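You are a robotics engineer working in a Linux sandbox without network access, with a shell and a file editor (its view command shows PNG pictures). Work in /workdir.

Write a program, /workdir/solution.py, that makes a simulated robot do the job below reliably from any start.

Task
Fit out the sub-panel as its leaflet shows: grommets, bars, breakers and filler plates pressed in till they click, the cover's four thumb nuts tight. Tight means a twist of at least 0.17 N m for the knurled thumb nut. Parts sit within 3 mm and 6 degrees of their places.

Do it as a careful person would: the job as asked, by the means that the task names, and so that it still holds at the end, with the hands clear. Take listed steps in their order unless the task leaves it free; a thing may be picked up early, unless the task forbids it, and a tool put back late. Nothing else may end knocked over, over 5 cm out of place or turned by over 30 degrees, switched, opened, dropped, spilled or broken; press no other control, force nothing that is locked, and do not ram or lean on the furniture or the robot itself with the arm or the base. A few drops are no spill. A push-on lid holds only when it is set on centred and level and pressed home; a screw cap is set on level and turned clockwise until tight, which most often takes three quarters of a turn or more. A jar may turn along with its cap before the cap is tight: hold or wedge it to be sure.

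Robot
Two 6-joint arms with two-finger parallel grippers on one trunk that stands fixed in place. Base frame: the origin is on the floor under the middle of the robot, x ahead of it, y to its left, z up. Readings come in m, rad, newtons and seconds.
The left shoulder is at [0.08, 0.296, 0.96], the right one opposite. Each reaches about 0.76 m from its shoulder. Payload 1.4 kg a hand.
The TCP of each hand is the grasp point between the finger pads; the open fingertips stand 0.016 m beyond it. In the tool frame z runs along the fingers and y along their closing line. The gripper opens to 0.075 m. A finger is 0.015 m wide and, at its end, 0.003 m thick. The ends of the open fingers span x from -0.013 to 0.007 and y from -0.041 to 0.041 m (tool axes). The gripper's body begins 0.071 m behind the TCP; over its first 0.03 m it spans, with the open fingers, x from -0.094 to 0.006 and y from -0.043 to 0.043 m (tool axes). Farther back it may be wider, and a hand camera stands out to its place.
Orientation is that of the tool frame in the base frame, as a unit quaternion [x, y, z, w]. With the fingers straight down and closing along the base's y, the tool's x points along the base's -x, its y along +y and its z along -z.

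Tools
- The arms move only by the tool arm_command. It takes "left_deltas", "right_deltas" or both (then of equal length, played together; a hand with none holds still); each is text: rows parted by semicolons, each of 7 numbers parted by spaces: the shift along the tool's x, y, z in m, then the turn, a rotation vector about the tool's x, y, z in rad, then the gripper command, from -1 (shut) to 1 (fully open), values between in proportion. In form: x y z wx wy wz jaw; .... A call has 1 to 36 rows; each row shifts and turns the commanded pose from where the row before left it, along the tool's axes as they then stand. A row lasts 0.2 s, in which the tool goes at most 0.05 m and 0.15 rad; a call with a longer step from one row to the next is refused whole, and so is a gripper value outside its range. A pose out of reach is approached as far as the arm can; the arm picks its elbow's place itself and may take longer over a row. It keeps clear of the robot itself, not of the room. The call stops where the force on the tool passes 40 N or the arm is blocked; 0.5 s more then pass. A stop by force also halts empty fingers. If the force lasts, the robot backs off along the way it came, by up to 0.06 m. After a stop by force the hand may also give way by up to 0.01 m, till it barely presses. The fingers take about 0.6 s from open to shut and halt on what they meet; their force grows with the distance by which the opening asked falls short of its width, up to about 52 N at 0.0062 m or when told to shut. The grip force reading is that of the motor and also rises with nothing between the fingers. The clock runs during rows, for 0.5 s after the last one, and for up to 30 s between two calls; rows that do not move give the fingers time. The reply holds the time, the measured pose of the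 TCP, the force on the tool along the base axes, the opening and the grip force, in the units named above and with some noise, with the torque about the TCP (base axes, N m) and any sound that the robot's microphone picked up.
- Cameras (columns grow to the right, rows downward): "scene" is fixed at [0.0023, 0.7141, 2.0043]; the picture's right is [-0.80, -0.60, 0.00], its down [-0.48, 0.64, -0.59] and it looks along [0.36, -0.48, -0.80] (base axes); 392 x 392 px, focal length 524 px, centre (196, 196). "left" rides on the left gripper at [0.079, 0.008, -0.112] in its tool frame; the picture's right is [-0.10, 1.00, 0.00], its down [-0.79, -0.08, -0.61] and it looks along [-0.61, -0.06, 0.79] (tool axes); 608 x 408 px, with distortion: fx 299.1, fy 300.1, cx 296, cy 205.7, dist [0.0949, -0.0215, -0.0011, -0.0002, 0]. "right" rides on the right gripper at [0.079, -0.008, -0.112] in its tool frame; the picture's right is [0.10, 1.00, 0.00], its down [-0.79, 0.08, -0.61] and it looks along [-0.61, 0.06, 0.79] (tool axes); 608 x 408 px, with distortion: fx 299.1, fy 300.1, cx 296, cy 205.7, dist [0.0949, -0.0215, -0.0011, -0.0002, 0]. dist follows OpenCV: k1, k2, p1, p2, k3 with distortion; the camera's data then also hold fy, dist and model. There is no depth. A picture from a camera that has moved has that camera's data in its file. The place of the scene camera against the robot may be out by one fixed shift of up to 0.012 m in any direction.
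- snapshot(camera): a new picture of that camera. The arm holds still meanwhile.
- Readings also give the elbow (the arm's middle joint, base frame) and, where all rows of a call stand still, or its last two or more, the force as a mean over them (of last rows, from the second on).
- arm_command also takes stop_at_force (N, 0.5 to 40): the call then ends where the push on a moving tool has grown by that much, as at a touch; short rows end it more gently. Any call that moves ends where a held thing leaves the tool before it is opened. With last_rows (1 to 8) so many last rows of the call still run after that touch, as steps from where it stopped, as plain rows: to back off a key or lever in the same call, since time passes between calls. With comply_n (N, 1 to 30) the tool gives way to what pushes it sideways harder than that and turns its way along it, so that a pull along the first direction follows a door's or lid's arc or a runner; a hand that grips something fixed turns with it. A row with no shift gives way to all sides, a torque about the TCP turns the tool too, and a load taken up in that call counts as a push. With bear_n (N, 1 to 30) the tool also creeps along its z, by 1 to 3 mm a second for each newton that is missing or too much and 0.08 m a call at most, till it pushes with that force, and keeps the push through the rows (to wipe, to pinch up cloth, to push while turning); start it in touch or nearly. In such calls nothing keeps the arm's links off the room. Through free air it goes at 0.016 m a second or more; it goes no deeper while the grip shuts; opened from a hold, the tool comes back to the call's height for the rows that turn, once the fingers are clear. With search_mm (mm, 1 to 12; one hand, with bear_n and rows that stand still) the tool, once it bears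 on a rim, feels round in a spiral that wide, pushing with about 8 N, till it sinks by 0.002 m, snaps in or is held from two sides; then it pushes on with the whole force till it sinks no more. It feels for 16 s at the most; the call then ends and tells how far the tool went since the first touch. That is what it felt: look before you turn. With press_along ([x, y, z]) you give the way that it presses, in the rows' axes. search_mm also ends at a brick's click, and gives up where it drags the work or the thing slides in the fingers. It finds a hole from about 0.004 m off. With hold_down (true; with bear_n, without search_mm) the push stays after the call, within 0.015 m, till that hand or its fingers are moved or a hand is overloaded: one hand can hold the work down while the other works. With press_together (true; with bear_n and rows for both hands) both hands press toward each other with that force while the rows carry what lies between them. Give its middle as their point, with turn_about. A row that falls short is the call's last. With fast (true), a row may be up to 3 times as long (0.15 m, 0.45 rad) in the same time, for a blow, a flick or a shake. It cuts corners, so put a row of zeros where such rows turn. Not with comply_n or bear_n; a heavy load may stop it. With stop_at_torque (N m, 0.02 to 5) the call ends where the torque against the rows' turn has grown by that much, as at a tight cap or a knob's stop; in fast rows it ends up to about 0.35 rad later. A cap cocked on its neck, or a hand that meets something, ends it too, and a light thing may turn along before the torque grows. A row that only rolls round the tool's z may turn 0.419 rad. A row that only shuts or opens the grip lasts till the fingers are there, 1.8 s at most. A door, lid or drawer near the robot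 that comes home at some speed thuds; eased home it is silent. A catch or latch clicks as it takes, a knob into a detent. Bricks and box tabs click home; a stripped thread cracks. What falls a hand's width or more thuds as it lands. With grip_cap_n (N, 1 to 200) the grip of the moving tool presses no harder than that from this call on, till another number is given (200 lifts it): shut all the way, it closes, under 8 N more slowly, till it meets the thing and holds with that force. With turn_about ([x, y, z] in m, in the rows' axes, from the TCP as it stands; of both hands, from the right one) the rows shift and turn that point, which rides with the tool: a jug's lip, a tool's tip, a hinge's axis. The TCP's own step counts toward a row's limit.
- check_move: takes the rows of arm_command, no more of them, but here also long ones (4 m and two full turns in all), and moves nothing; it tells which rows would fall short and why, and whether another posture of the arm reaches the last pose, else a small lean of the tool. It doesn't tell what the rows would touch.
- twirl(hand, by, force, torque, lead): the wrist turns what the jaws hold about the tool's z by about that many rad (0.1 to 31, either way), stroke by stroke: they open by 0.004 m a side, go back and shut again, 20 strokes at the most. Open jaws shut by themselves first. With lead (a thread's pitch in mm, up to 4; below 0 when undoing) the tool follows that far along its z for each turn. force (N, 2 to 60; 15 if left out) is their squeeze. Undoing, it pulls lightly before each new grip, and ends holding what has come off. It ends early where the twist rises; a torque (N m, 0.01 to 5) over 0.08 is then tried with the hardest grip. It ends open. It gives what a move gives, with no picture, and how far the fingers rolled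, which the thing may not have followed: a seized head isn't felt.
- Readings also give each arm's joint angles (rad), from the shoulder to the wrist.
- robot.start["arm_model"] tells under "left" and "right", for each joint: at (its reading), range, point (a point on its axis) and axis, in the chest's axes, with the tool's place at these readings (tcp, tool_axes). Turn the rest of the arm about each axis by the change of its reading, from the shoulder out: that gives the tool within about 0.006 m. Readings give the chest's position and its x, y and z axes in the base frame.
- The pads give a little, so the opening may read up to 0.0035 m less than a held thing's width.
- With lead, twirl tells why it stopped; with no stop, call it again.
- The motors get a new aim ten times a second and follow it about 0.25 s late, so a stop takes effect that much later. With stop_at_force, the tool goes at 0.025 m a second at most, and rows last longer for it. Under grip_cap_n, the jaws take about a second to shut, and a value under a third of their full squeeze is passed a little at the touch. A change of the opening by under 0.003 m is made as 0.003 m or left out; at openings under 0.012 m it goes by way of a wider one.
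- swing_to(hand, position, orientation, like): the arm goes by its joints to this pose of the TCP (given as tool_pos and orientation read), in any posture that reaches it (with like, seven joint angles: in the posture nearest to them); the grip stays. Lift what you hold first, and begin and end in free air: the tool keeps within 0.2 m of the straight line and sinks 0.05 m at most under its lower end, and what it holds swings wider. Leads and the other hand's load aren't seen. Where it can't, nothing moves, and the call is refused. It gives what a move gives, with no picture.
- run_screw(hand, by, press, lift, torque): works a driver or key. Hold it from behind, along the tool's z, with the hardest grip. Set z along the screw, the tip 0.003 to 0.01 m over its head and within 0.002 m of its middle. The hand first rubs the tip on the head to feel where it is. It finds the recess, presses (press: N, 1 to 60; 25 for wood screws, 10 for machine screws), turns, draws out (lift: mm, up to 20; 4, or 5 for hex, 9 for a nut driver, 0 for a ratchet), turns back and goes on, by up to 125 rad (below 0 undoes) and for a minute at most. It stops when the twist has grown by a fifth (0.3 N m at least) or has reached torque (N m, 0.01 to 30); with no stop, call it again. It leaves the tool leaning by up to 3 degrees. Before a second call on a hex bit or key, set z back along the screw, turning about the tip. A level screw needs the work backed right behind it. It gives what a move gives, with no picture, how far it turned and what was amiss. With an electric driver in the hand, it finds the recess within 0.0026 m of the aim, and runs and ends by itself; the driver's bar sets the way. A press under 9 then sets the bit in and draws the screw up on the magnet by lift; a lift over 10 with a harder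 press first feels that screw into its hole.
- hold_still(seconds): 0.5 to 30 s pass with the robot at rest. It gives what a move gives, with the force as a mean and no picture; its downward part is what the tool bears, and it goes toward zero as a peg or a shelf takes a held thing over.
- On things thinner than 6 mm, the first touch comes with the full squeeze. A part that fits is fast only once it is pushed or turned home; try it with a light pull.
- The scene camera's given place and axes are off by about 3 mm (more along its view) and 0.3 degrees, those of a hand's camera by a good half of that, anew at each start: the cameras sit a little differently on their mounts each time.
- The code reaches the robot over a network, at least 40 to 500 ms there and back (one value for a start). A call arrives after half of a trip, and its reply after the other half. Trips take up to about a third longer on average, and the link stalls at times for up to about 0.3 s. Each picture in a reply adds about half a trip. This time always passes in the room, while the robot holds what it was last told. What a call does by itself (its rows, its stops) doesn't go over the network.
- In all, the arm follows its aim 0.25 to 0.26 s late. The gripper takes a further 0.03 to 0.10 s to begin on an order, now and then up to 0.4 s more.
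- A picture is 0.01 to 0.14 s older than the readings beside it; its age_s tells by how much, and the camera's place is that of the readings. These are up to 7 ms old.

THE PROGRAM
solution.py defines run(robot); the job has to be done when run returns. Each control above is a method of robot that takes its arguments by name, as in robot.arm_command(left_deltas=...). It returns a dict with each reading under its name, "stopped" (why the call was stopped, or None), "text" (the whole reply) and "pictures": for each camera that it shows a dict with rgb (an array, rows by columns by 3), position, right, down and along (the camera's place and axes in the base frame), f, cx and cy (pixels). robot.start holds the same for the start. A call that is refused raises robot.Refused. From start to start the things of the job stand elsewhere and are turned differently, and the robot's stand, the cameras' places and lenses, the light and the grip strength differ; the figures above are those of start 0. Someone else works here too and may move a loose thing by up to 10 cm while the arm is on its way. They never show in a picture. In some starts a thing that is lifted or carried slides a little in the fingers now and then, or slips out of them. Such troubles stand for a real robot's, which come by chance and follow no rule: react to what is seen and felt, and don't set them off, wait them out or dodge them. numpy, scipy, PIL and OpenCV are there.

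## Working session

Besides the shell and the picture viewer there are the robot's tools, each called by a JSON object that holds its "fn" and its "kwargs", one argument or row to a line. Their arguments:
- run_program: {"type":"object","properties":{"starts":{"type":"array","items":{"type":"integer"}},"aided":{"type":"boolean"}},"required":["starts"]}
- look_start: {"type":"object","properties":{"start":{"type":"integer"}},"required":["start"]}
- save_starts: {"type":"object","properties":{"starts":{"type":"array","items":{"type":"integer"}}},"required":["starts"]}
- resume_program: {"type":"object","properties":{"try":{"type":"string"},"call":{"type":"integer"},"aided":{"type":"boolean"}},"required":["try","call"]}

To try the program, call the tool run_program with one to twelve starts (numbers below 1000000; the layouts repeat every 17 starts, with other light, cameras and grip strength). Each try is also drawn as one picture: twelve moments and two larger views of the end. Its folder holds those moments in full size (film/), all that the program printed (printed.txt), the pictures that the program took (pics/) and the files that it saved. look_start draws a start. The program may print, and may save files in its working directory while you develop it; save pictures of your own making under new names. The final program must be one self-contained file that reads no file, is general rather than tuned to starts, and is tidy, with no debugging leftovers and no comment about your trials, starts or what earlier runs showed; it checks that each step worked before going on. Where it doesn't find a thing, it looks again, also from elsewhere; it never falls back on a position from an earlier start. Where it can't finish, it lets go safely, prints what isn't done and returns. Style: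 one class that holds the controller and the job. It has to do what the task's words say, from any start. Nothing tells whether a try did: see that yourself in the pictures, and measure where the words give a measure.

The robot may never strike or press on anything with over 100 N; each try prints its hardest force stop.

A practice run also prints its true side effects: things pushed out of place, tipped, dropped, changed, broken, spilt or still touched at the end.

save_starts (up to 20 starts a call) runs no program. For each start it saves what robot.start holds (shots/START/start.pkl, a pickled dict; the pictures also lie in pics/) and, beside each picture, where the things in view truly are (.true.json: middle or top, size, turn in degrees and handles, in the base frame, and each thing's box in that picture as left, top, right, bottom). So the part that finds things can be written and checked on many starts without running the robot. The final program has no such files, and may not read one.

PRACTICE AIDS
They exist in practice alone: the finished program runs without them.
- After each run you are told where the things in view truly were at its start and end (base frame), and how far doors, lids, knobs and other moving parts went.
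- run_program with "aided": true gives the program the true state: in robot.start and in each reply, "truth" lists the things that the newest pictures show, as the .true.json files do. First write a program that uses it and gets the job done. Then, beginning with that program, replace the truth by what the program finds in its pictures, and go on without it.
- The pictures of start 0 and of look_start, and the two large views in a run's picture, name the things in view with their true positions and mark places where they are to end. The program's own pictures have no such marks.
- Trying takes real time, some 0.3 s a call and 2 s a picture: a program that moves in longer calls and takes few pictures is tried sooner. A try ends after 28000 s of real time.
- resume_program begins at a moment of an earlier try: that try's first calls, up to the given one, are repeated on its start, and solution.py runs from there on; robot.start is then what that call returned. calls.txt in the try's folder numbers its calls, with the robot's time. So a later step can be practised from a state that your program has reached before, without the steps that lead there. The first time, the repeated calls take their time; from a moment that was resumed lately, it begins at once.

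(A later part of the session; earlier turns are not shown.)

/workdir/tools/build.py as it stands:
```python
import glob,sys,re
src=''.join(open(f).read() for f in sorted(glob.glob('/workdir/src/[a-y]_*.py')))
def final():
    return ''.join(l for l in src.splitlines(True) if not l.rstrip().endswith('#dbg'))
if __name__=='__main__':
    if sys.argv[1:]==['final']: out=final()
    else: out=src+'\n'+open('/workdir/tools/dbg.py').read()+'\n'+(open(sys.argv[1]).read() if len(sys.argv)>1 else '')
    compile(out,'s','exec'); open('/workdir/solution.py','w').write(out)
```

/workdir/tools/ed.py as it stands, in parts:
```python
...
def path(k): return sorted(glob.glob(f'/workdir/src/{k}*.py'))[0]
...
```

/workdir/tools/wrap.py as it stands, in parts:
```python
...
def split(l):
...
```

View /tmp/s.png

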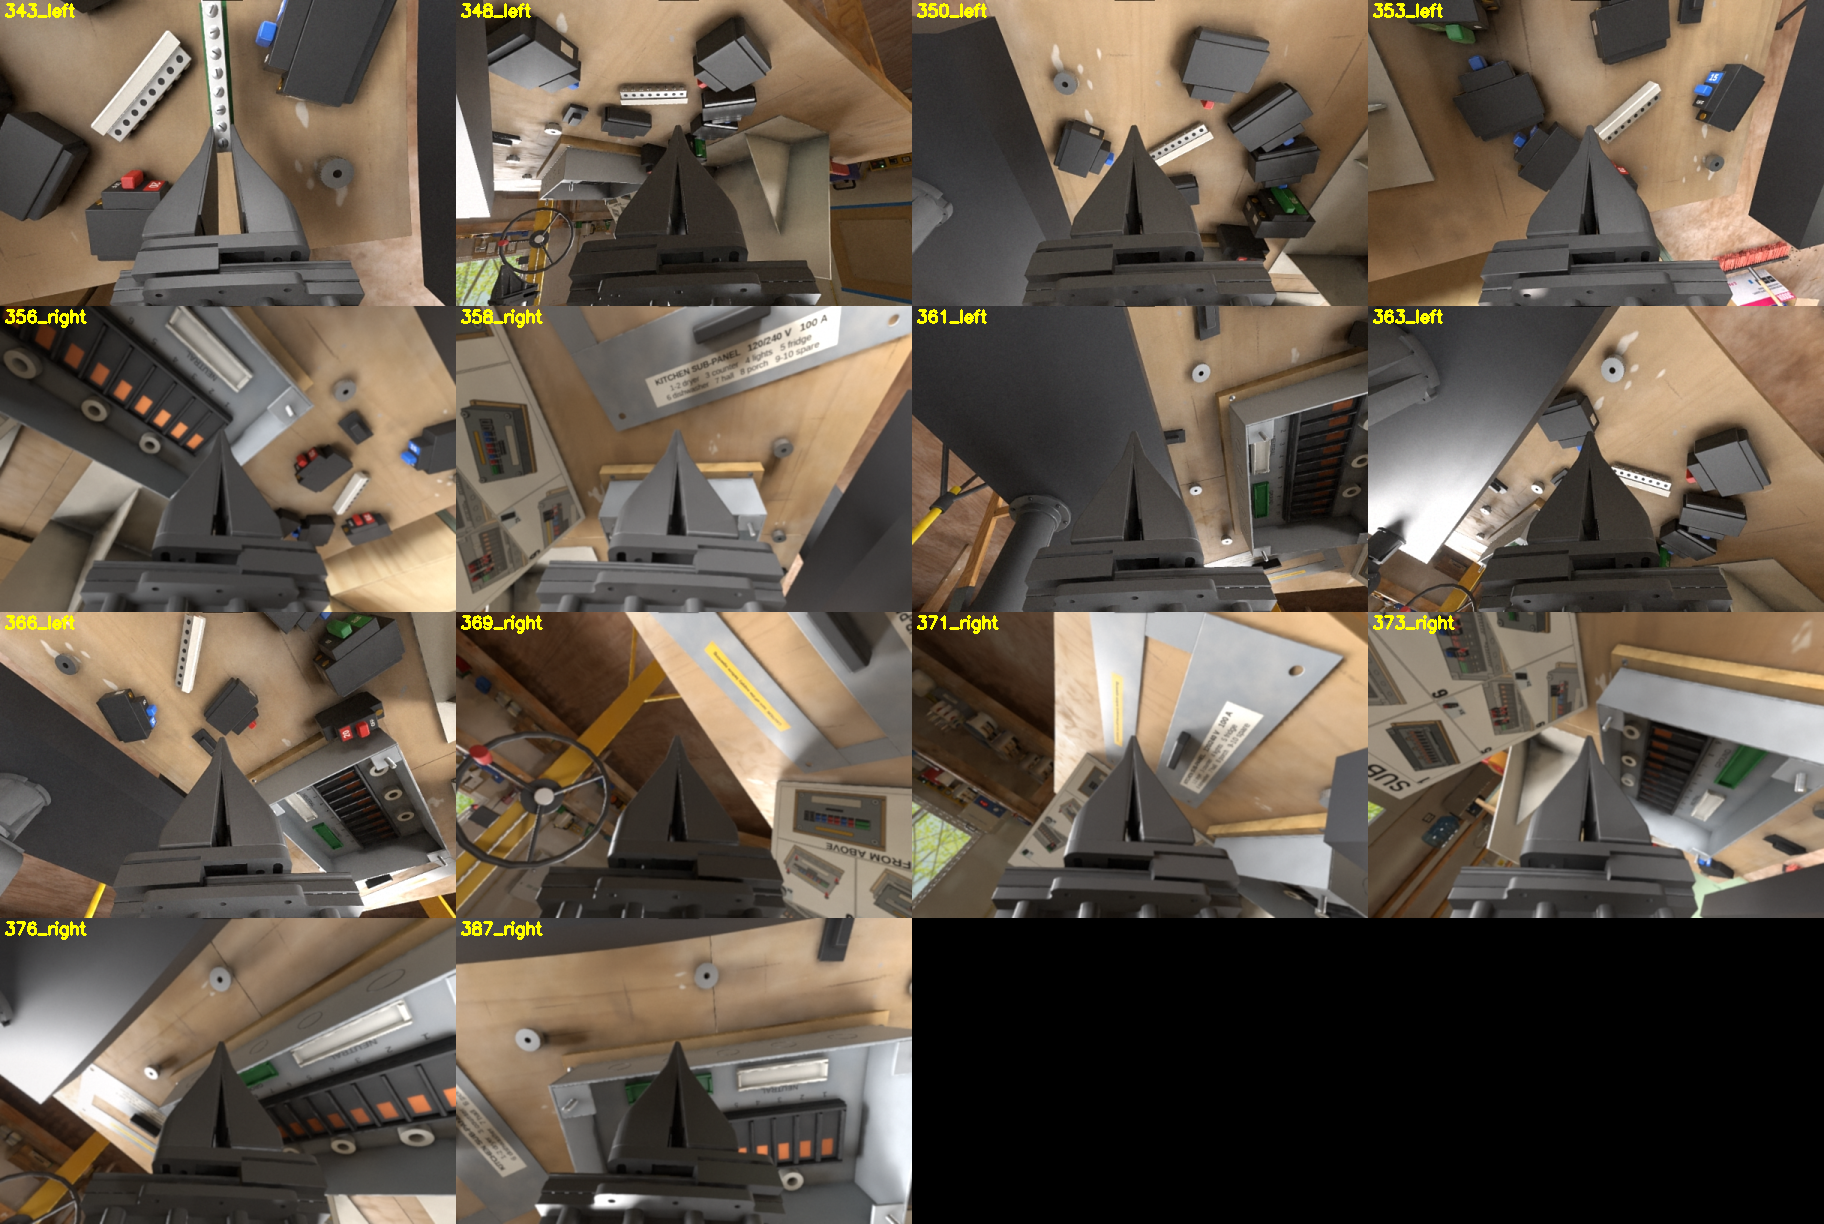

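View /workdir/runs/045_start202/film.png

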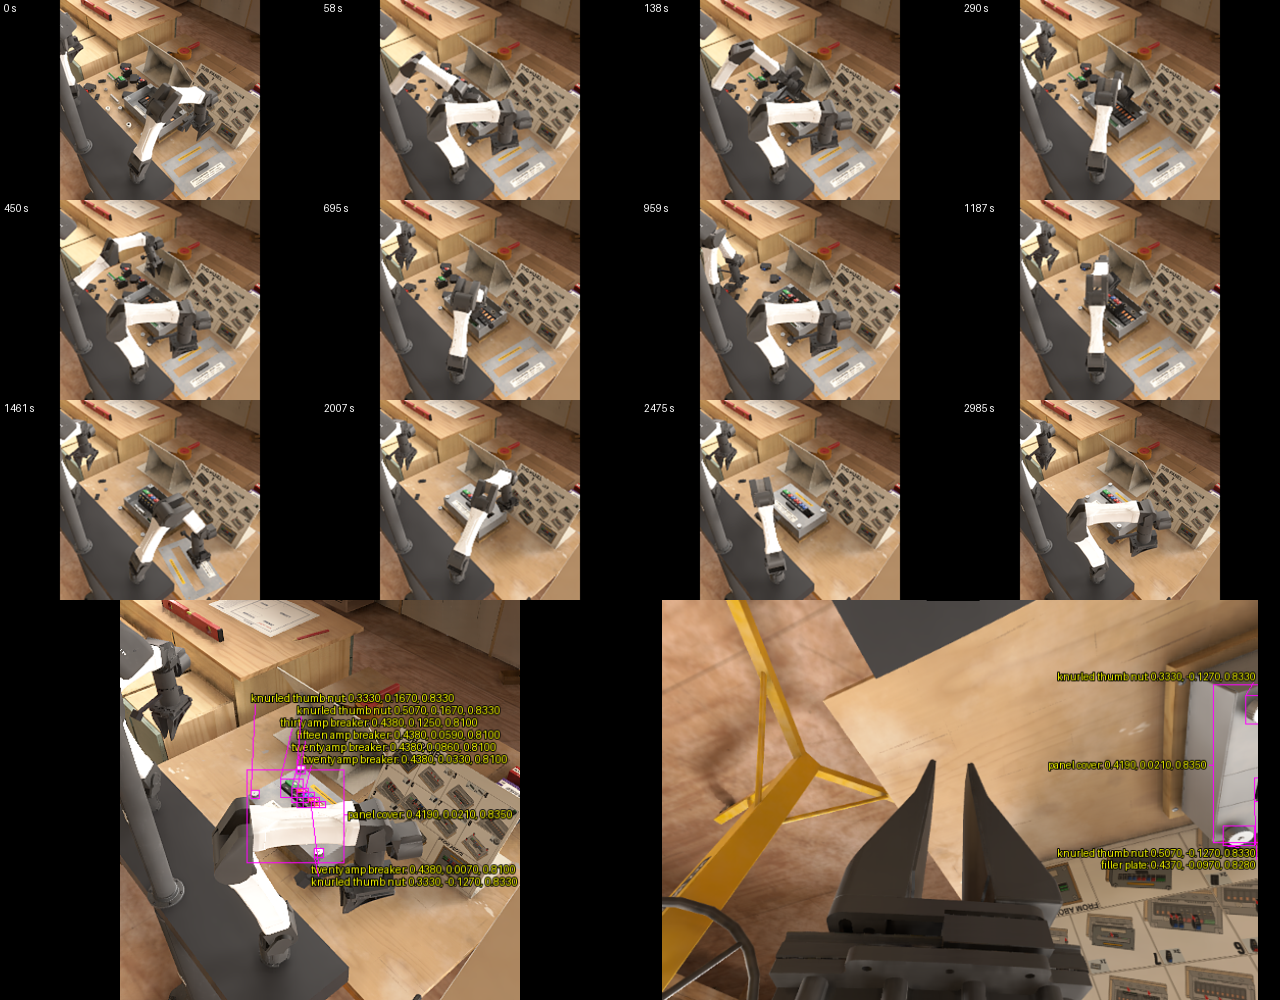

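View /workdir/runs/045_start203/film.png

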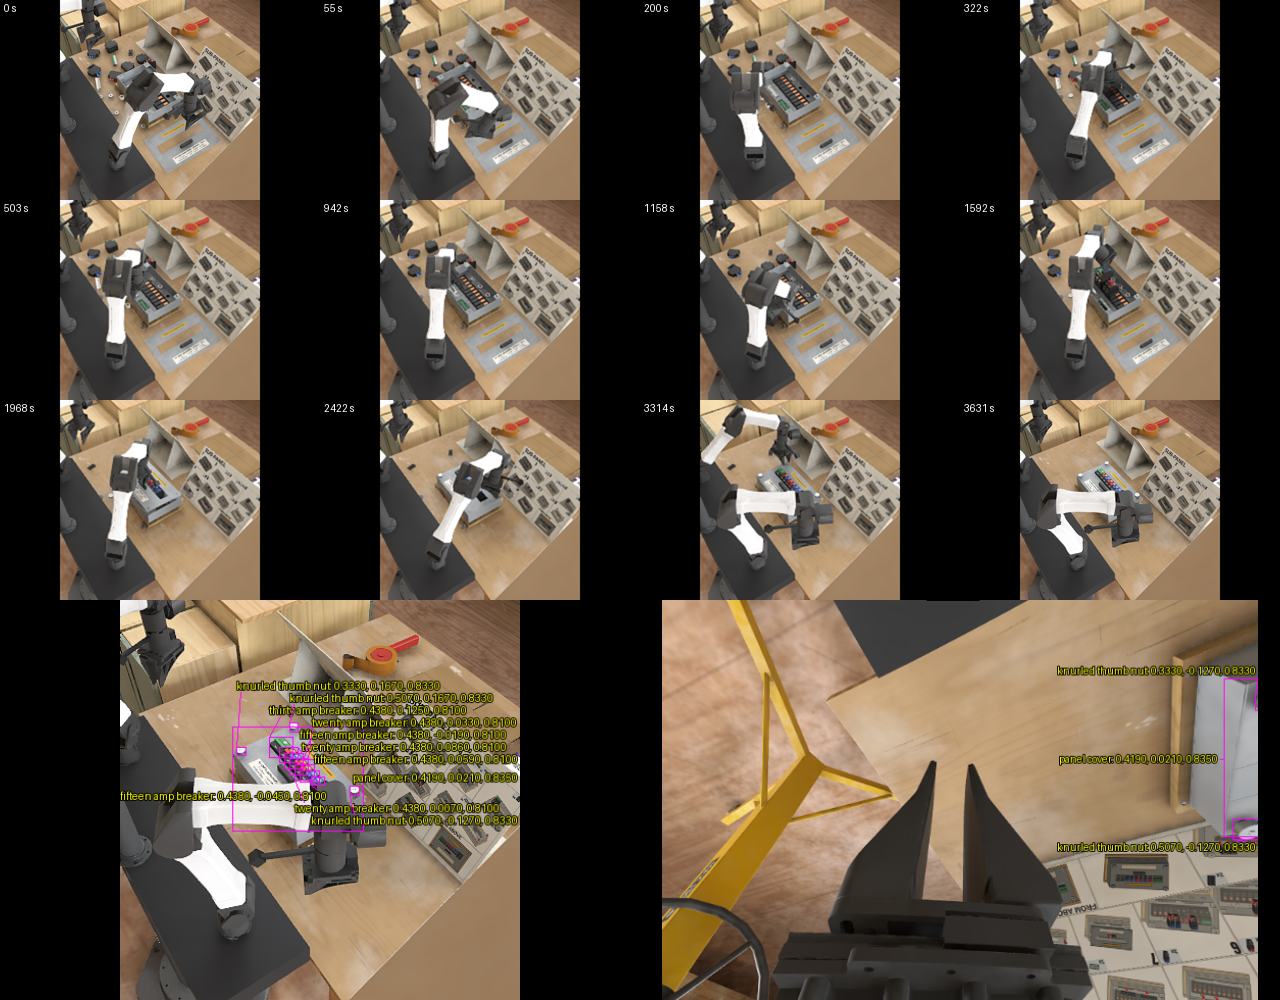

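```bash
cd /workdir; cat src/i_free.py src/h_plan.py
```

```text
    # ------------------------------------------------------------ freeing a part that no hand can take as it lies

    def square_pick(self, part):
        return self.best_pick(part, None, 0, False)

    def rough_pick(self, part, count=9000):
        """A grip that meets its faces askew, which is good enough to lay a part elsewhere."""
        grips, own, best = grips_of(part.kind.name, True), [(part.kind.model, np.eye(4))], NS(value=0)
        grips = subset(grips, self.random.integers(len(grips.tool), size=count))
        skew = self.random.uniform(-1, 1, (count, 3)) * (0.4, 0, 0.45)
        grips.tool = self.random.choice(spins(part.kind), count) @ grips.tool @ frame(PAD, skew) @ frame(-PAD)
        grips.extra, grips.worth = 0.018 * norm(skew), grips.worth * (1 - norm(skew) / 0.6).clip(0)
        for hand in self.hands:
            ease = self.ease(hand, part.pose[None], grips, self.obstacles(part))[0]
            for k in np.argsort(-ease * grips.worth)[:300]:
                grip = subset(grips, k)
                pads = PAD_POINTS + np.multiply.outer((-0.5, 0.5), [(0, grip.width - 0.004, 0)]) - 0.0015 * UP
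                opened = HAND_POINTS + min(grip.width + grip.extra + 0.01, FULL_OPENING) * HAND_SPREAD
                if (ease[k] * grip.worth > max(best.value, 0.05) and (gaps(own, put(grip.tool, pads)) < 0).sum(1).min() > 5
                        and gaps(own, put(grip.tool, opened)).min() > 0.002):
                    best = NS(value=ease[k] * grip.worth, hand=hand, part=part, grip=grip, ease=ease[k], pose=part.pose)
        return best

    def outlets(self, part):
        """Headings and lengths of the clear straight ways that bring a part to where it can be taken."""
        things, fixed, skin = self.obstacles(part), self.alone(self.obstacles, part), put(part.pose, part.kind.skin)
        grips = subset(grips_of(part.kind.name), np.flatnonzero(grips_of(part.kind.name).worth > 0.7)[::2])
        least, lengths = min(gaps(things[1:], skin).min(), 0.006) - 0.002, np.arange(0.01, 0.28, 0.01)
        for heading in twist(self.panel)[5] + np.radians(np.arange(0, 360, 22.5)):
            shifts = np.outer(lengths, about(Z, heading)[:3, X])
            clear = (gaps(things[1:], skin + shifts[:, None]).min(1) > least) & (self.inside(skin.mean(0) + shifts) > -0.04)
            for i in range(1, np.cumprod(clear).sum(), 2):
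                poses = frame(shifts[i]) @ part.pose @ spins(part.kind)[::1 if part.kind.turns else 3]
                if any(self.ease(hand, poses, grips, fixed).max() > 0.45 for hand in self.hands):
                    yield heading, lengths[i] + 0.01 * clear[min(i + 1, len(clear) - 1)]
                    break

    def pushers(self, sticks):
        """What can push: each hand's fingertips, or else the end of a stick that it can pick up."""
        for hand in self.hands:
            for width in () if sticks else (0, 0.011):
                yield NS(hand=hand, width=width, points=FINGER_TIPS + width * TIPS_SPREAD,
                         mount=np.eye(4), ease=1, pick=None)
            for stick in sticks:
                grips, poses = grips_of(stick.kind.name, True), stick.pose @ spins(stick.kind)
                grips = subset(grips, put(grips.tool, PAD)[:, X] > 0.033)
                ease = self.ease(hand, poses, grips, self.obstacles(stick))
                able = np.argsort(-ease.max(0) * grips.worth)[:np.count_nonzero(ease.max(0) > 0.3)]
                for k in able[np.unique(grips.way[able], return_index=True)[1]]:
                    pick = NS(hand=hand, part=stick, grip=subset(grips, k), ease=ease[:, k].max(),
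                              pose=poses[ease[:, k].argmax()])
                    yield NS(hand=hand, width=grips.width[k], points=put(STICK, stick.kind.skin),
                             mount=STICK @ grips.tool[k],
                             ease=pick.ease * grips.worth[k], pick=pick)

    def best_push(self, part, sticks=()):
        """The stroke that promises best to push a part to where it can be taken."""
        best, outlets, skin, fronts = NS(value=0), list(self.outlets(part)), put(part.pose, part.kind.skin), {}
        for pusher in self.pushers(sticks) if outlets else ():
            hand, key = pusher.hand, pusher.points.tobytes()
            things = [thing for thing in self.obstacles(part) if not (pusher.pick and thing[1] is pusher.pick.part.pose)]
            fronts[key] = fronts.get(key) or pushing_poses(pusher.points, np.ptp(skin[:, Z]))
            for heading, length in outlets:
                way, middle = about(Z, heading)[:3, X], put(part.pose, part.kind.middle)
                behind = middle + way * (((skin - middle) @ way).min() - 0.006)
                poses = frame((*behind[:2], skin[:, Z].min())) @ about(Z, heading) @ fronts[key][0]
                score = self.varied(fronts[key][1]) * pusher.ease * 0.1 / (0.1 + length)
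                for run in np.linspace(0, length + 0.006, 2 + int(length / 0.02)):
                    poses, score = poses[score > best.value], score[score > best.value]
                    moved = frame(way * run) @ poses
                    postures = self.joints(hand, moved @ pusher.mount)
                    downward = moved[:, Z, :3] @ pusher.mount[:3, Z] < -0.2
                    cap = np.sqrt((slack(hand.arm, postures) / 0.25).clip(0, 1)) * downward
                    if not cap.any():
                        break
                    room = np.minimum(self.arm_room(hand, postures[cap > 0], things, pusher.width),
                                      gaps(things, put(moved[cap > 0], pusher.points)).min(1))
                    cap[cap > 0] *= np.interp(room, (0.0005, 0.003, 0.006), (0, 0.7, 1))
                    score = np.minimum(score, cap * pusher.ease * 0.1 / (0.1 + length))
                    share = (run / (length + 0.006)) ** 0.7 * (run > min(length, 0.03))
                    if score.max() * share > best.value:
                        best = NS(**vars(pusher), value=score.max() * share, part=part, start=poses[score.argmax()],
                                  shift=way * run)
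        return best

    def swept(self, plan):
        """The shapes for which a plan needs room."""
        if not hasattr(plan, 'shift'):
            return hand_shapes(plan.grip.width + plan.grip.extra + 0.01, plan.pose @ plan.grip.tool)
        shapes = self.swept(plan.pick) if plan.pick else []
        for move in frame(np.linspace(0, plan.shift, 2 + int(norm(plan.shift) / 0.015))):
            shapes += hand_shapes(plan.width, move @ plan.start @ plan.mount)
            shapes.append((plan.part.kind.model, move @ plan.part.pose))
        return shapes

    def push(self, plan):
        """Look closely at a part, push it along and look for it again."""
        hand, part, spot = plan.hand, plan.part, put(plan.part.pose, plan.part.kind.middle)
        log(f'PUSH {part.kind.name} {hand.name} value {plan.value:.2f}', spot.round(3), plan.shift.round(3), 'stick' if plan.pick else plan.width)  #dbg
        hand.jaw = -1
        if not self.inspect(hand, part, np.zeros((0, 6))):
            return
        start, mount = frame((put(part.pose, part.kind.middle) - spot) * (1, 1, 0)) @ plan.start, plan.mount
        if plan.pick:
            self.pick(plan.pick)
            if not hand.held:
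                return
            mount = STICK @ hand.grip.tool
        else:
            self.set_jaw(hand, plan.width)
        if self.reach(hand, start @ mount, 0.009):
            for shift in np.linspace(0, plan.shift, 2 + int(norm(plan.shift) / 0.012))[1:8 if part.kind.turns else 12]:
                self.slide(hand, frame(shift) @ start @ mount, 0.005)
                log('   pushed', (self.miss(hand, frame(shift) @ start @ mount) * 1000).round(1))  #dbg
                if norm(self.miss(hand, frame(shift) @ start @ mount)) > 0.012:
                    break
            part.pose = frame(shift * (1 - 0.006 / norm(shift))) @ part.pose
        self.withdraw(hand)
        if hand.held:
            self.put_down(hand, [(part.kind.model, part.pose)])
        self.forget(part)
        self.search(3, put(part.pose, part.kind.middle))

    def set_aside(self, plan, shapes=()):
        """Pick up a part as planned and lay it somewhere clear of these shapes."""
        log('ASIDE', plan.part.kind.name, plan.hand.name, f'value {plan.value:.2f} extra {plan.grip.extra * 1000:.0f}', put(plan.pose, plan.part.kind.middle).round(3))  #dbg
        self.pick(plan)
        if self.holder():
            self.put_down(self.holder(), shapes)

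    def alone(self, planner, part, *more):
        """A plan made as if no other parts lay about."""
        known, self.parts = self.parts, [part, *more, *(other for other in self.parts if other.fitted)]
        plan, self.parts = planner(part), known
        return plan

    def make_room(self, plan):
        """Move one of the parts that are in the way of a plan; False if none can be moved."""
        shapes, used = self.swept(plan), (plan.part, getattr(plan, 'pick', None) and plan.pick.part)
        others = [part for part in self.loose() if not any(part is own for own in used)]
        rooms = [gaps(shapes, put(part.pose, part.kind.skin)).min() for part in others]
        for i in np.argsort(rooms)[:np.count_nonzero(np.less(rooms, 0.008))]:
            for planner in (self.square_pick, self.rough_pick):
                aside = planner(others[i])
                if aside.value > 0.05:
                    self.set_aside(aside, shapes)
                    return True
        return False

    def free(self, parts, task=None):
        """Take one step toward getting at one of these parts, by the simplest means; False if none is of use."""
        sticks = [part for part in self.loose() if part.kind.name.endswith('bar') and not any(part is own for own in parts)]
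        for part in parts if task else ():
            plan = self.alone(lambda part: self.choose(task, [part]), part)
            if plan.ease > 0.3 and self.make_room(plan):
                return True
        means = [(self.rough_pick, self.set_aside, []), (self.best_push, self.push, [])]
        for planner, act, more in means + [(lambda part: self.best_push(part, sticks), self.push, sticks)] * bool(sticks):
            plan = max(map(planner, parts), key=lambda plan: plan.value, default=NS(value=0))
            if plan.value:
                act(plan)
                return True
            if any(plan.value and self.make_room(plan) for plan in (self.alone(planner, part, *more) for part in parts)):
                return True
        return False

    def gather(self):
        """Fetch the parts that lie out of reach while there is still a loose bar to do it with."""
        for count in range(24):
            if count % 4 == 0 and any(map(self.missing, KINDS.values())):
                self.search(8)
            remote = [part for part in self.loose() if self.alone(self.square_pick, part).value < 0.2]
            if self.holder() or not self.free(remote):
                break

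    # ------------------------------------------------------------ planning how to hold a part

    def obstacles(self, without=None):
        return self.scene(without) + self.bounds + [(TRUNK, np.eye(4))]

    def ease(self, hand, poses, grips, things, spare=0.01, doubt=0.0015, rise=0.04):
        """From 0 to 1 for each pose of a part and each grip: how well the hand gets there from above."""
        down = -poses[:, Z, :3] @ grips.tool[:, :3, Z].T
        score, (i, k) = np.zeros(down.shape), np.nonzero(down > 0.35)
        tools = poses[i] @ grips.tool[k]
        reach = np.min([slack(hand.arm, self.joints(hand, lifted(tools, height))) for height in (0, rise)], 0)
        i, k, tools, reach = (a[reach > 0] for a in (i, k, tools, reach))
        room = self.arm_room(hand, self.joints(hand, lifted(tools, 0.003)), things,
                             np.minimum((grips.width + grips.extra)[k] + spare, FULL_OPENING))
        least = -0.0005 if hand.held and len(grips.tool) == 1 else doubt
        roomy = np.interp(room - least, (0, 0.001 + 2 * doubt, 0.008), (0, 0.85, 1))
        score[i, k] = np.sqrt((reach / 0.35).clip(0, 1)) * (0.6 + 0.4 * down[i, k]) * roomy
        return score

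    def varied(self, scores):
        """The more has gone wrong, the more a choice is left to chance."""
        return scores * self.random.uniform(0.7 ** self.mishaps, 1, np.shape(scores))

    def inside(self, spots):
        """How far spots lie within the table's edges."""
        return -(spots[..., :2] @ self.area[:, :2].T + self.area[:, 2]).max(-1)

    def stages(self, part, rest, shapes=()):
        """Free places on the table where a part can be laid thus to be taken anew, each with its yaws."""
        things, kind = self.scene(part)[1:] + [(TRUNK, frame((0.02, 0, -0.06)))], part.kind
        spots = grid(np.arange(0.2, 0.75, 0.02), np.arange(-0.55, 0.55, 0.02), [TABLE_Z + 0.005])
        free = gaps(things, spots, 0.16) - 0.012 - (kind.model.high - kind.model.low)[:2].min() / 2
        free = np.min([free, 3 * self.inside(spots) - 0.3 * kind.radius, gaps(shapes, spots, 0.1) - 0.025], 0)
        free, places = free.clip(0, 0.04) / (0.2 + norm(spots[:, :2] - (0.35, 0))), []
        while len(places) < 12 and free.any():
            spot = spots[free.argmax()]
            free[norm(spots - spot) < (0.04 if kind.name == 'cover' else 0.07)] = 0
            poses = flat_poses(grid([spot[X]], [spot[Y]], np.radians(np.arange(0, 360, 15))), TABLE_Z) @ rest.pose
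            skins = put(poses, kind.skin)
            poses = poses[(self.inside(skins).min(1) > -0.01 - 4 * kind.radius ** 2) & (gaps(things, skins).min(1) > 0.012)
                          & (gaps(self.bounds, skins, 0.05).min(1) > 0.04) & (gaps(shapes, skins).min(1) > 0.015)]
            places += [poses] * (len(poses) > 0)
        return places

    def lay_out(self, views):
        """Note how far the table is seen to go, and poses for handing over.

        These are best beside the panel, so that nothing can fall into it."""
        spots = self.surface(0.02, 0)
        seen = [spots[self.misfit(views, spots) < 0.3], *(put(T, model.corners) for model, T in self.scene()[1:])]
        self.area = ConvexHull(np.vstack(seen)[:, :2]).equations
        back = max(put(inv(self.panel) @ T, model.corners)[:, Y].max() for model, T in self.scene()[1:])
        self.bounds = [(BACKDROP, self.panel @ frame((0, max(0, back - 0.19), 0)))]
        spots = grid(np.arange(0.28, 0.5, 0.02), np.arange(-0.2, 0.3, 0.02), [TABLE_Z])
        safety = np.minimum(gaps([(PANEL, self.panel)], spots, 0.07), self.inside(spots) + 0.02).clip(0, 0.07) / 0.07
        chosen = np.unique([np.argmax(safety - weight * norm(spots[:, :2] - (0.38, 0))) for weight in (2, 20)])
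        self.meetings = NS(poses=frame(spots[chosen, None] + 0.2 * UP, ATTITUDES).reshape(-1, 4, 4),
                           worth=np.repeat(0.4 + 0.6 * safety[chosen], len(ATTITUDES)))

    def offering(self, hand, part, grips):
        """From 0 to 1 for each grip: how well a hand can hold a part thus at each of the poses for handing over."""
        score = np.zeros((len(grips.tool), len(self.meetings.poses)), np.float32)
        for row, tool in zip(score, grips.tool):
            tools = self.meetings.poses @ (frame(-part.kind.middle) @ tool)
            able = (put(tools, WRIST.corners).min(1)[:, [X, Z]] > (0.15, TABLE_Z + 0.1)).all(1)
            able &= tools[:, Y, Z] * hand.side < 0.1
            postures = inverse(hand.arm, tools[able]) - hand.errors[6:12]
            ease = np.sqrt((slack(hand.arm, postures) / 0.35 - 0.15).clip(0, 1))
            ease[ease > 0] *= (self.limb_room(hand, postures[ease > 0], [(TRUNK, np.eye(4))]) / 0.015).clip(0, 1)
            row[able] = ease
        return score

    @staticmethod
    def apart(first, second, wanted):
        """From 0 to 1 for each pair of grips: how much room two hands on one part leave each other."""
        room = np.zeros((len(first.tool), len(second.tool)))
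        for i, (tool, width) in enumerate(zip(first.tool, first.width)):
            k = np.flatnonzero(wanted[i] & (second.tool[:, :3, Z] @ tool[:3, Z] < 0.3))
            things = hand_shapes(width, tool)[:2] + hand_shapes(width + 0.012, tool)
            room[i, k] = hand_room(things, second.tool[k], np.minimum(second.width[k] + 0.012, FULL_OPENING))
        spread = norm(put(first.tool, BULK_POINTS[0])[:, None] - put(second.tool, BULK_POINTS[0]))
        return ((room - 0.002) / 0.006).clip(0, 1) * ((spread - 0.1) / 0.07).clip(0.1, 1)

    def prospects(self, hand, part, grips, task, depth, memo):
        """For each grip: how well the part gets from there to its seat with so many changes of grip, and the next step."""
        if task is None:
            return np.ones(len(grips.tool)), [None] * len(grips.tool)
        things, full = self.obstacles(part), grips_of(part.kind.name)
        seats = self.panel @ task.seat @ spins(part.kind)
        score = np.zeros((len(seats), len(grips.tool)))
        score[:, grips.seats] = self.ease(hand, seats, subset(grips, grips.seats), things, 0.006, 0.0008,
                                          0.04 + 0.04 * part.kind.name.endswith('breaker'))
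        for failure in self.failures:
            score *= 1 - 0.75 * np.exp(-(norm(twist(inv(failure) @ seats[:, None] @ grips.tool)[..., 3:]) / 0.3) ** 2)
        value, steps = score.max(0), [NS(how='seat', pose=seats[i]) for i in score.argmax(0)]
        if not depth:
            return value, steps
        onward = {}
        for each in self.hands:
            if (each.name, depth) not in memo:
                memo[each.name, depth] = self.prospects(each, part, full, task, depth - 1, memo)[0] * full.worth
            useful = np.argsort(-memo[each.name, depth])[:min(80, np.count_nonzero(memo[each.name, depth]))]
            onward[each.name] = subset(full, useful), memo[each.name, depth][useful]

        def offer(scores, step):
            for k in np.flatnonzero(scores > value):
                value[k], steps[k] = scores[k], step(k)

        takes, worth = onward[self.other(hand).name]
        if part.kind.name != 'cover' and len(worth):
            takes.tool = about(Z, 0 if part.kind.turns else QUARTER) @ takes.tool
            mine = self.offering(hand, part, grips) * self.varied(self.meetings.worth)
            its = self.offering(self.other(hand), part, takes)
            pairs = np.array([(its[:, row > 0] * row[row > 0]).max(1, initial=0) for row in mine]) * worth
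            wanted = pairs > np.maximum(value[:, None] / 0.6, 0.01)
            pairs *= (0.6 if part.kind.radius > 0.035 else 0.2) * self.apart(grips, takes, wanted)
            meetings = self.meetings.poses @ frame(-part.kind.middle)
            offer(pairs.max(1), lambda k: NS(how='hand over', grip=subset(takes, pairs[k].argmax()),
                                             pose=meetings[(mine[k] * its[pairs[k].argmax()]).argmax()]))
        rests = part.kind.rests[:(value.max() < 0.4) * (1 if depth < 2 else 9)]
        for i, rest in enumerate(rests):
            memo[i] = memo[i] if i in memo else self.stages(part, rest)
        for poses in (poses for i in range(len(rests)) for poses in memo[i]):
            after = np.max([(self.ease(each, poses, onward[each.name][0], things) * onward[each.name][1]).max(1, initial=0)
                            for each in self.hands], 0)
            if after.any():
                best = np.argsort(-after)[:np.count_nonzero(after)]
                poses, after = (poses[best], after[best, None]) if part.kind.turns else (poses, after.max())
                score = 0.5 * self.ease(hand, poses, grips, things) * self.varied(after)
                offer(score.max(0), lambda k: NS(how='stand', pose=poses[score[:, k].argmax()]))
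        return value, steps

    def best_pick(self, part, task, depth, every):
        """The hand and grip to take a part with, and how well the whole way to its seat promises to go."""
        grips, poses, best, memo = grips_of(part.kind.name, every), part.pose @ spins(part.kind), NS(value=0), {}
        for hand in self.hands:
            score = self.ease(hand, poses, grips, self.obstacles(part)) * grips.worth
            able = np.argsort(-score.max(0))[:np.count_nonzero(score.any(0))]
            able = able[np.unique(grips.way[able], return_index=True)[1]]
            if len(able):
                value, steps = self.prospects(hand, part, subset(grips, able), task, depth, memo)
                value *= self.varied(score.max(0)[able])
                k = value.argmax()
                if value[k] > best.value:
                    best = NS(value=value[k], hand=hand, part=part, grip=subset(grips, able[k]), step=steps[k],
                              ease=score.max(0)[able[k]] / grips.worth[able[k]],
                              pose=poses[score[:, able[k]].argmax()])
        return best
```

```bash
cd /workdir; tools/r <<'EOF'
import cv2, numpy as np, glob, re, os, json
ims=[]
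for s in (200,202,203,204,205,206,207):
    fs=sorted(glob.glob(f'/workdir/runs/045_start{s}/pics/*.png'), key=lambda f:int(os.path.basename(f).split('_')[0]))
    for f in fs[-2:]:
        im=cv2.resize(cv2.imread(f),(456,306),interpolation=cv2.INTER_AREA)
        cv2.putText(im,f'{s} '+os.path.basename(f)[:-4],(4,16),0,0.55,(0,255,255),2)
        ims.append(im)
while len(ims)%4: ims.append(np.zeros_like(ims[0]))
cv2.imwrite('/tmp/s.png',np.vstack([np.hstack(ims[i:i+4]) for i in range(0,len(ims),4)]))
EOF
cat dev.py 2>/dev/null || cat tools/dev.py; cat tools/full.py; ls runs | tr '\n' ' ' | tail -c 1500
```

```text
import pickle, glob, sys, time
import build,os
open('/tmp/all.py','w').write(build.src); exec(compile(build.src,'/tmp/all.py','exec'))
np.set_printoptions(suppress=True,linewidth=200)
def log(*a):
    if os.environ.get('V'): print(*a)
def draw(v, items, scale=2, crop=None, gamma=1):
    im = cv2.resize((255*(v.rgb/255.)**gamma).astype(np.uint8), None, fx=scale, fy=scale, interpolation=cv2.INTER_CUBIC)
    for uv, col in items:
        for p in uv: cv2.circle(im, tuple(int(x) for x in np.round(((p + 0.5) * scale - 0.5) * 8)), 6, col, -1, cv2.LINE_AA, 3)
    if crop is not None: 
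        c=[int(max(0,x)*scale) for x in crop]; im = im[c[1]:c[3], c[0]:c[2]]
    return np.ascontiguousarray(cv2.rotate(im, cv2.ROTATE_180)[..., ::-1])
def sheet(ims,cols,out='/tmp/m.png',labels=None):
    H=max(i.shape[0] for i in ims);W=max(i.shape[1] for i in ims)
    ims=[cv2.copyMakeBorder(i,0,H-i.shape[0],0,W-i.shape[1],0) for i in ims]
    for i,l in zip(ims,labels or []): cv2.putText(i,str(l),(3,13),0,0.42,(0,255,255),1)
    while len(ims)%cols: ims.append(np.zeros_like(ims[0]))
    cv2.imwrite(out,np.vstack([np.hstack(ims[i:i+cols]) for i in range(0,len(ims),cols)]))
def tcp(last,h): return frame(last[h+'_tool_pos'],Rotation.from_quat(last[h+'_orientation']).as_rotvec())
def records(run,pics=False):
    out=[]; f=open(f'/workdir/runs/{run}/rec.pkl','rb')
    while True:
        try: out.append(pickle.load(f))
        except (EOFError,pickle.UnpicklingError): break
    if pics:
        files={c:sorted(glob.glob(f'/workdir/runs/{run}/pics/*_{c}.png'),key=lambda f:int(f.split('/')[-1].split('_')[0])) for c in('left','right','scene')}
        for i,r in enumerate(out):
            for c,p in r[2].get('pictures',{}).items():
                p['file']=files[c].pop(0)
                if pics==True or i==0: load(p)
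    return out
def load(p):
    if 'rgb' not in p: p['rgb']=cv2.imread(p['file'])[...,::-1]
    return p
def topmap(J,hi=(),k=420):
    im=np.full((int(0.62*k),int(1.3*k),3),(150,180,200),np.uint8); px=lambda P:np.c_[(0.62-P[:,1])*k,(0.8-P[:,0])*k]
    for m,T in J.scene()[1:]:
        for s in sorted(m.solids,key=lambda s:put(T,s.pts)[:,2].max()):
            cv2.fillConvexPoly(im,cv2.convexHull((px(put(T,s.pts))*8).astype(np.int32)),list(PAINTS.values())[s.paint][::-1],cv2.LINE_AA,3)
    for P in hi: cv2.circle(im,tuple(px(P[None])[0].astype(int)),5,(255,0,255),-1)
    for h in J.hands: cv2.circle(im,tuple(px(np.array([[0.06,0.3*h.side]]))[0].astype(int)),int(0.67*k),(0,0,0),1)
    return im
def keep(*a): pass
def checkpoint(*a): pass
def kept(run):
    out=[]; f=open(glob.glob(f'/workdir/runs/{run}*/views.pkl')[0],'rb')
    while True:
        try: out.append(NS(**pickle.load(f)))
        except (EOFError,pickle.UnpicklingError): return out
def opened(v):
    if v.rgb.ndim<3:
        v.rgb=cv2.imdecode(v.rgb,1); H,W=v.rgb.shape[:2]; v.size=np.array([W,H]); v.log=np.log(cv2.GaussianBlur(v.rgb.astype(np.float32),(0,0),0.8)+20)
        v.valid,v.whole=[np.unpackbits(a)[:H*W].reshape(H,W)>0 for a in(v.valid,v.whole)]
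    return v
def overlay(v,scale=1,crop=None,gamma=0.7,marks=True):
    opened(v); b=inv(v.pose); things=[(PANEL,b@v.panel)]+[(KINDS[n].model,b@T) for n,T in v.parts]; hs=[x for n,T,w,_ in v.hands for x in hand_shapes(w,b@T,PALM)]
    items=[(pixels(v,put(T,outline(v,m,T,[t for t in things if t[1] is not T]+hs).pts))[::2 if scale<2 else 1],(0,255,0) if m is PANEL else (255,0,255)) for m,T in things] if marks else []
    return draw(v,items,scale,crop,gamma)
def state(run,call):
    G=globals()
    if 'restore' not in G:
        s=open('/workdir/tools/dbg.py').read(); exec(s[s.index('import io as _io'):].replace('def checkpoint','def _cp'),G); G['_pickle']=pickle; G['_n']=[0,0]
    return restore(None,open(glob.glob(f'/workdir/runs/{run}*/state_{call}.txt')[0]).read())
def states(run): return sorted(int(f.split('_')[-1][:-4]) for f in glob.glob(f'/workdir/runs/{run}*/state_*.txt'))
def _caller(): return ''
import traceback
def trial(*a):
    try: trial_(*a)
    except Exception: log('CRASH',traceback.format_exc()); print('crash')
    import resource; log('mem',resource.getrusage(0).ru_maxrss//1000,'cpu',_time.process_time())
def trial_(robot,tasks,J=None):
    if J is None: J=Job(Recorder(robot)); J.survey()
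    bad=[]
    for i in tasks:
        tk=LEAFLET[i]
        checkpoint(J,'task %d'%i)
        t=_time.process_time(); ok=J.do(tk); log('RESULT',i,tk.kind.name,tk.place,ok,'tries',J.mishaps+1,'cpu %.0f'%(_time.process_time()-t))
        if not ok:
            bad.append(i)
            if len(bad)>1 or i==12: break
            try:
                J.recover()
                if J.holder(): J.put_down(J.holder())
            except Setback: break
    J.clear_away()
    checkpoint(J,'end'); print('undone',bad)

def run(robot): trial(robot,range(19))
002_start1 003_start0 004_start0 005_start0 005_start1 005_start2 005_start3 005_start4 005_start5 005_start6 005_start7 005_start8 006_start10 006_start11 006_start12 006_start13 006_start14 006_start15 006_start16 006_start9 007_start15 007_start6 008_start0 009_start0 010_start0 011_start0 012_start0 013_start0 014_start0 015_start8 016_start8 017_start8 018_start0 019_start8 020_start8 021_start10 021_start6 021_start8 022_start8 023_start10 023_start6 024_start6 025_start10 025_start8 026_start10 026_start6 027_start6 028_start6 029_start6 030_start6 031_start6 032_start10 032_start11 032_start6 032_start8 033_start8 034_start17 034_start18 034_start19 034_start20 034_start21 034_start22 034_start23 034_start24 034_start25 034_start26 034_start27 034_start28 037_start29 037_start30 037_start31 037_start32 037_start33 037_start35 037_start36 037_start39 038_start23 038_start29 038_start31 038_start32 038_start33 038_start35 038_start36 038_start39 039_start31 040_start31 041_start34 041_start37 041_start40 041_start42 041_start43 041_start45 041_start47 041_start48 042_start51 042_start54 042_start55 042_start57 042_start58 042_start59 042_start60 042_start65 043_start53 043_start56 043_start61 043_start62 043_start63 043_start68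 043_start71 043_start77 044_start46 044_start49 044_start50 044_start64 044_start74 044_start76 044_start82 044_start88 045_start200 045_start201 045_start202 045_start203 045_start204 045_start205 045_start206 045_start207 x035_s24 
```

View /tmp/s.png

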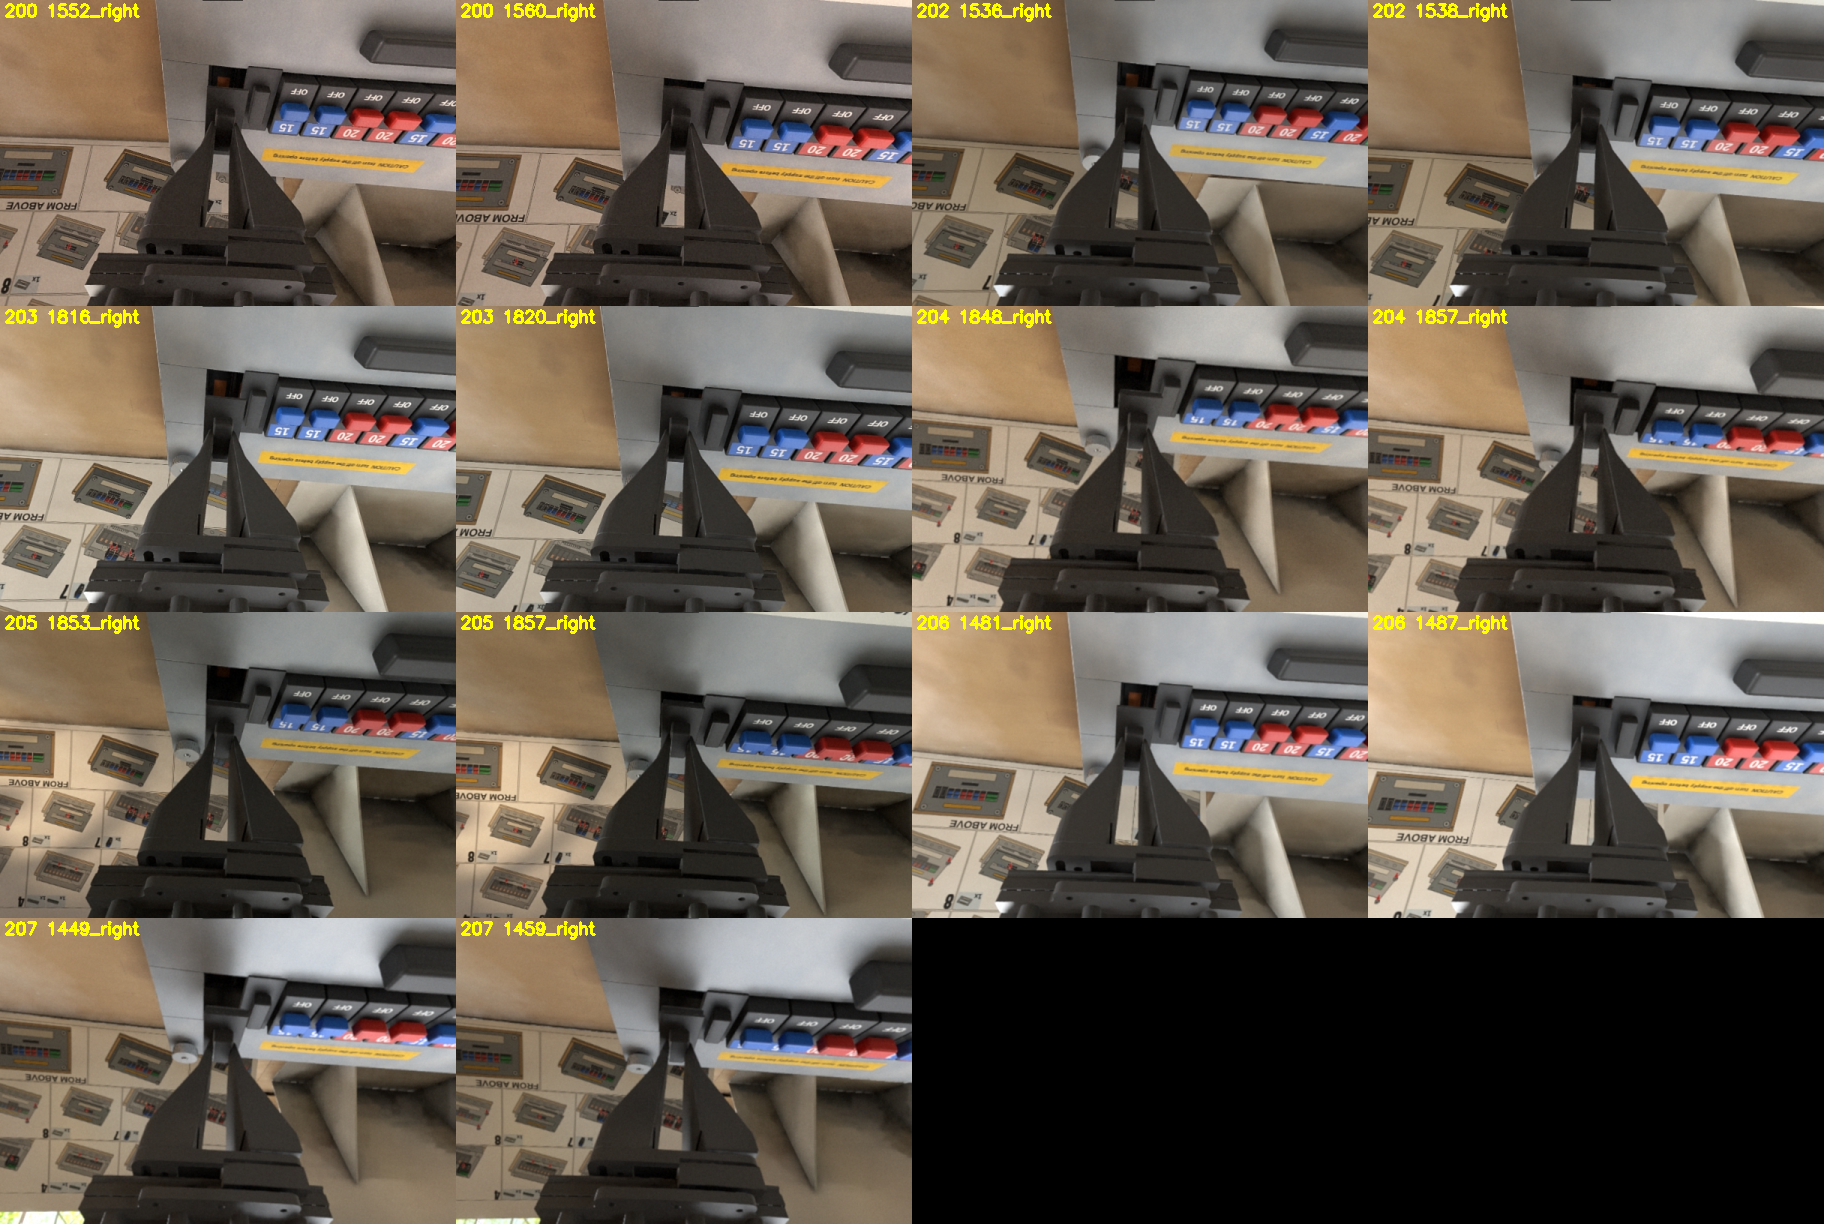

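```bash
cd /workdir; cat > solution.py <<'EOF'
def run(robot):
    print(robot.start['text'][:1500])
EOF
```

```text
(no output)
```

{"fn": "resume_program", "kwargs": {
  "try": "045_start201",
  "call": 300,
  "aided": true
}}

```text
start 201: the program ran to its end; ended at 836 s after 0 calls; force stops 0; side effects: sp ground on the floor; picture: runs/046_start201/film.png
truly, at the start (base frame, m): panel cover middle [0.33, -0.518, 0.751], turned -162.0 degrees; cable grommet middle [0.414, 0.157, 0.75], turned 156.0 degrees; cable grommet middle [0.326, 0.067, 0.75], turned -165.0 degrees; cable grommet middle [0.306, -0.33, 0.75], turned 114.0 degrees; neutral bar middle [0.231, 0.077, 0.748], turned 173.0 degrees; ground bar middle [0.263, 0.281, 0.751], turned -97.0 degrees; twenty amp breaker middle [0.449, 0.07, 0.777], turned 82.0 degrees; fifteen amp breaker middle [0.197, 0.268, 0.752], turned 153.0 degrees; fifteen amp breaker middle [0.467, 0.235, 0.752], turned 103.0 degrees; twenty amp breaker middle [0.355, 0.37, 0.752], turned 78.0 degrees; fifteen amp breaker middle [0.432, 0.305, 0.752], turned 134.0 degrees; twenty amp breaker middle [0.326, 0.173, 0.752], turned 100.0 degrees; thirty amp breaker middle [0.485, 0.15, 0.766], turned -89.0 degrees; knurled thumb nut middle [0.234, -0.251, 0.747], turned -79.0 degrees; knurled thumb nut middle [0.236, -0.143, 0.747], turned -91.0 degrees; knurled thumb nut middle [0.19, 0.365, 0.747], turned -22.0 degrees
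truly, at the end (base frame, m): panel cover middle [0.33, -0.518, 0.751], turned -162.0 degrees; cable grommet middle [0.451, -0.055, 0.764], turned 156.0 degrees; cable grommet middle [0.451, -0.13, 0.764], turned -71.0 degrees; cable grommet middle [0.451, -0.205, 0.764], turned 44.0 degrees; neutral bar middle [0.324, 0.273, 0.748], turned -146.0 degrees; ground bar middle [0.274, 0.446, 0.746], turned -76.0 degrees; twenty amp breaker middle [0.449, 0.07, 0.777], turned 82.0 degrees; fifteen amp breaker middle [0.197, 0.268, 0.752], turned 153.0 degrees; fifteen amp breaker middle [0.467, 0.235, 0.752], turned 103.0 degrees; twenty amp breaker middle [0.355, 0.371, 0.752], turned 77.0 degrees; fifteen amp breaker middle [0.432, 0.305, 0.752], turned 134.0 degrees; twenty amp breaker middle [0.326, 0.173, 0.752], turned 100.0 degrees; thirty amp breaker middle [0.485, 0.15, 0.766], turned -89.0 degrees; knurled thumb nut middle [0.232, -0.341, 0.747], turned -70.0 degrees; knurled thumb nut middle [0.19, -0.139, 0.747], turned -19.0 degrees; knurled thumb nut middle [0.233, 0.091, 0.747], turned -77.0 degrees
time: 835.4
left_tool_pos: [0.3173, 0.3716, 0.8844]
left_orientation: [-0.432, 0.89, -0.082, 0.121]
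left_force: [1.1, 1.2, -0.8]
left_moment: [-0.01, 0.1, 0.06]
left_width: 0.0
left_grip_force: 42.6
left_joint angles: [-0.447, -0.024, 0.0, 2.251, 0.668, 1.41, 0.478]
left_elbow: [0.0721, 0.3059, 1.2241]
right_tool_pos: [0.2141, -0.3823, 1.0021]
right_orientation: [0.272, 0.962, -0.014, 0.018]
right_force: [0.3, 0.0, -1.0]
right_moment: [-0.01, -0.03, 0.03]
right_width: 0.0
right_grip_force: 42.9
right_joint angles: [-0.487, -0.237, 0.0, 1.939, 1.398, 1.592, 0.063]
right_elbow: [0.0231, -0.2799, 1.2169]
left joints allow a turn about the tool's z of: [2.793, -1.571]
chest position: [0.0001, 0.0, 0.96]
chest axes: [[1.0, 0.0001, 0.0], [-0.0001, 1.0, 0.0], [0.0, 0.0, 1.0]]
stopped in row 8 (left hand): the held thing left the tool; the commanded pose is now the measured one
```

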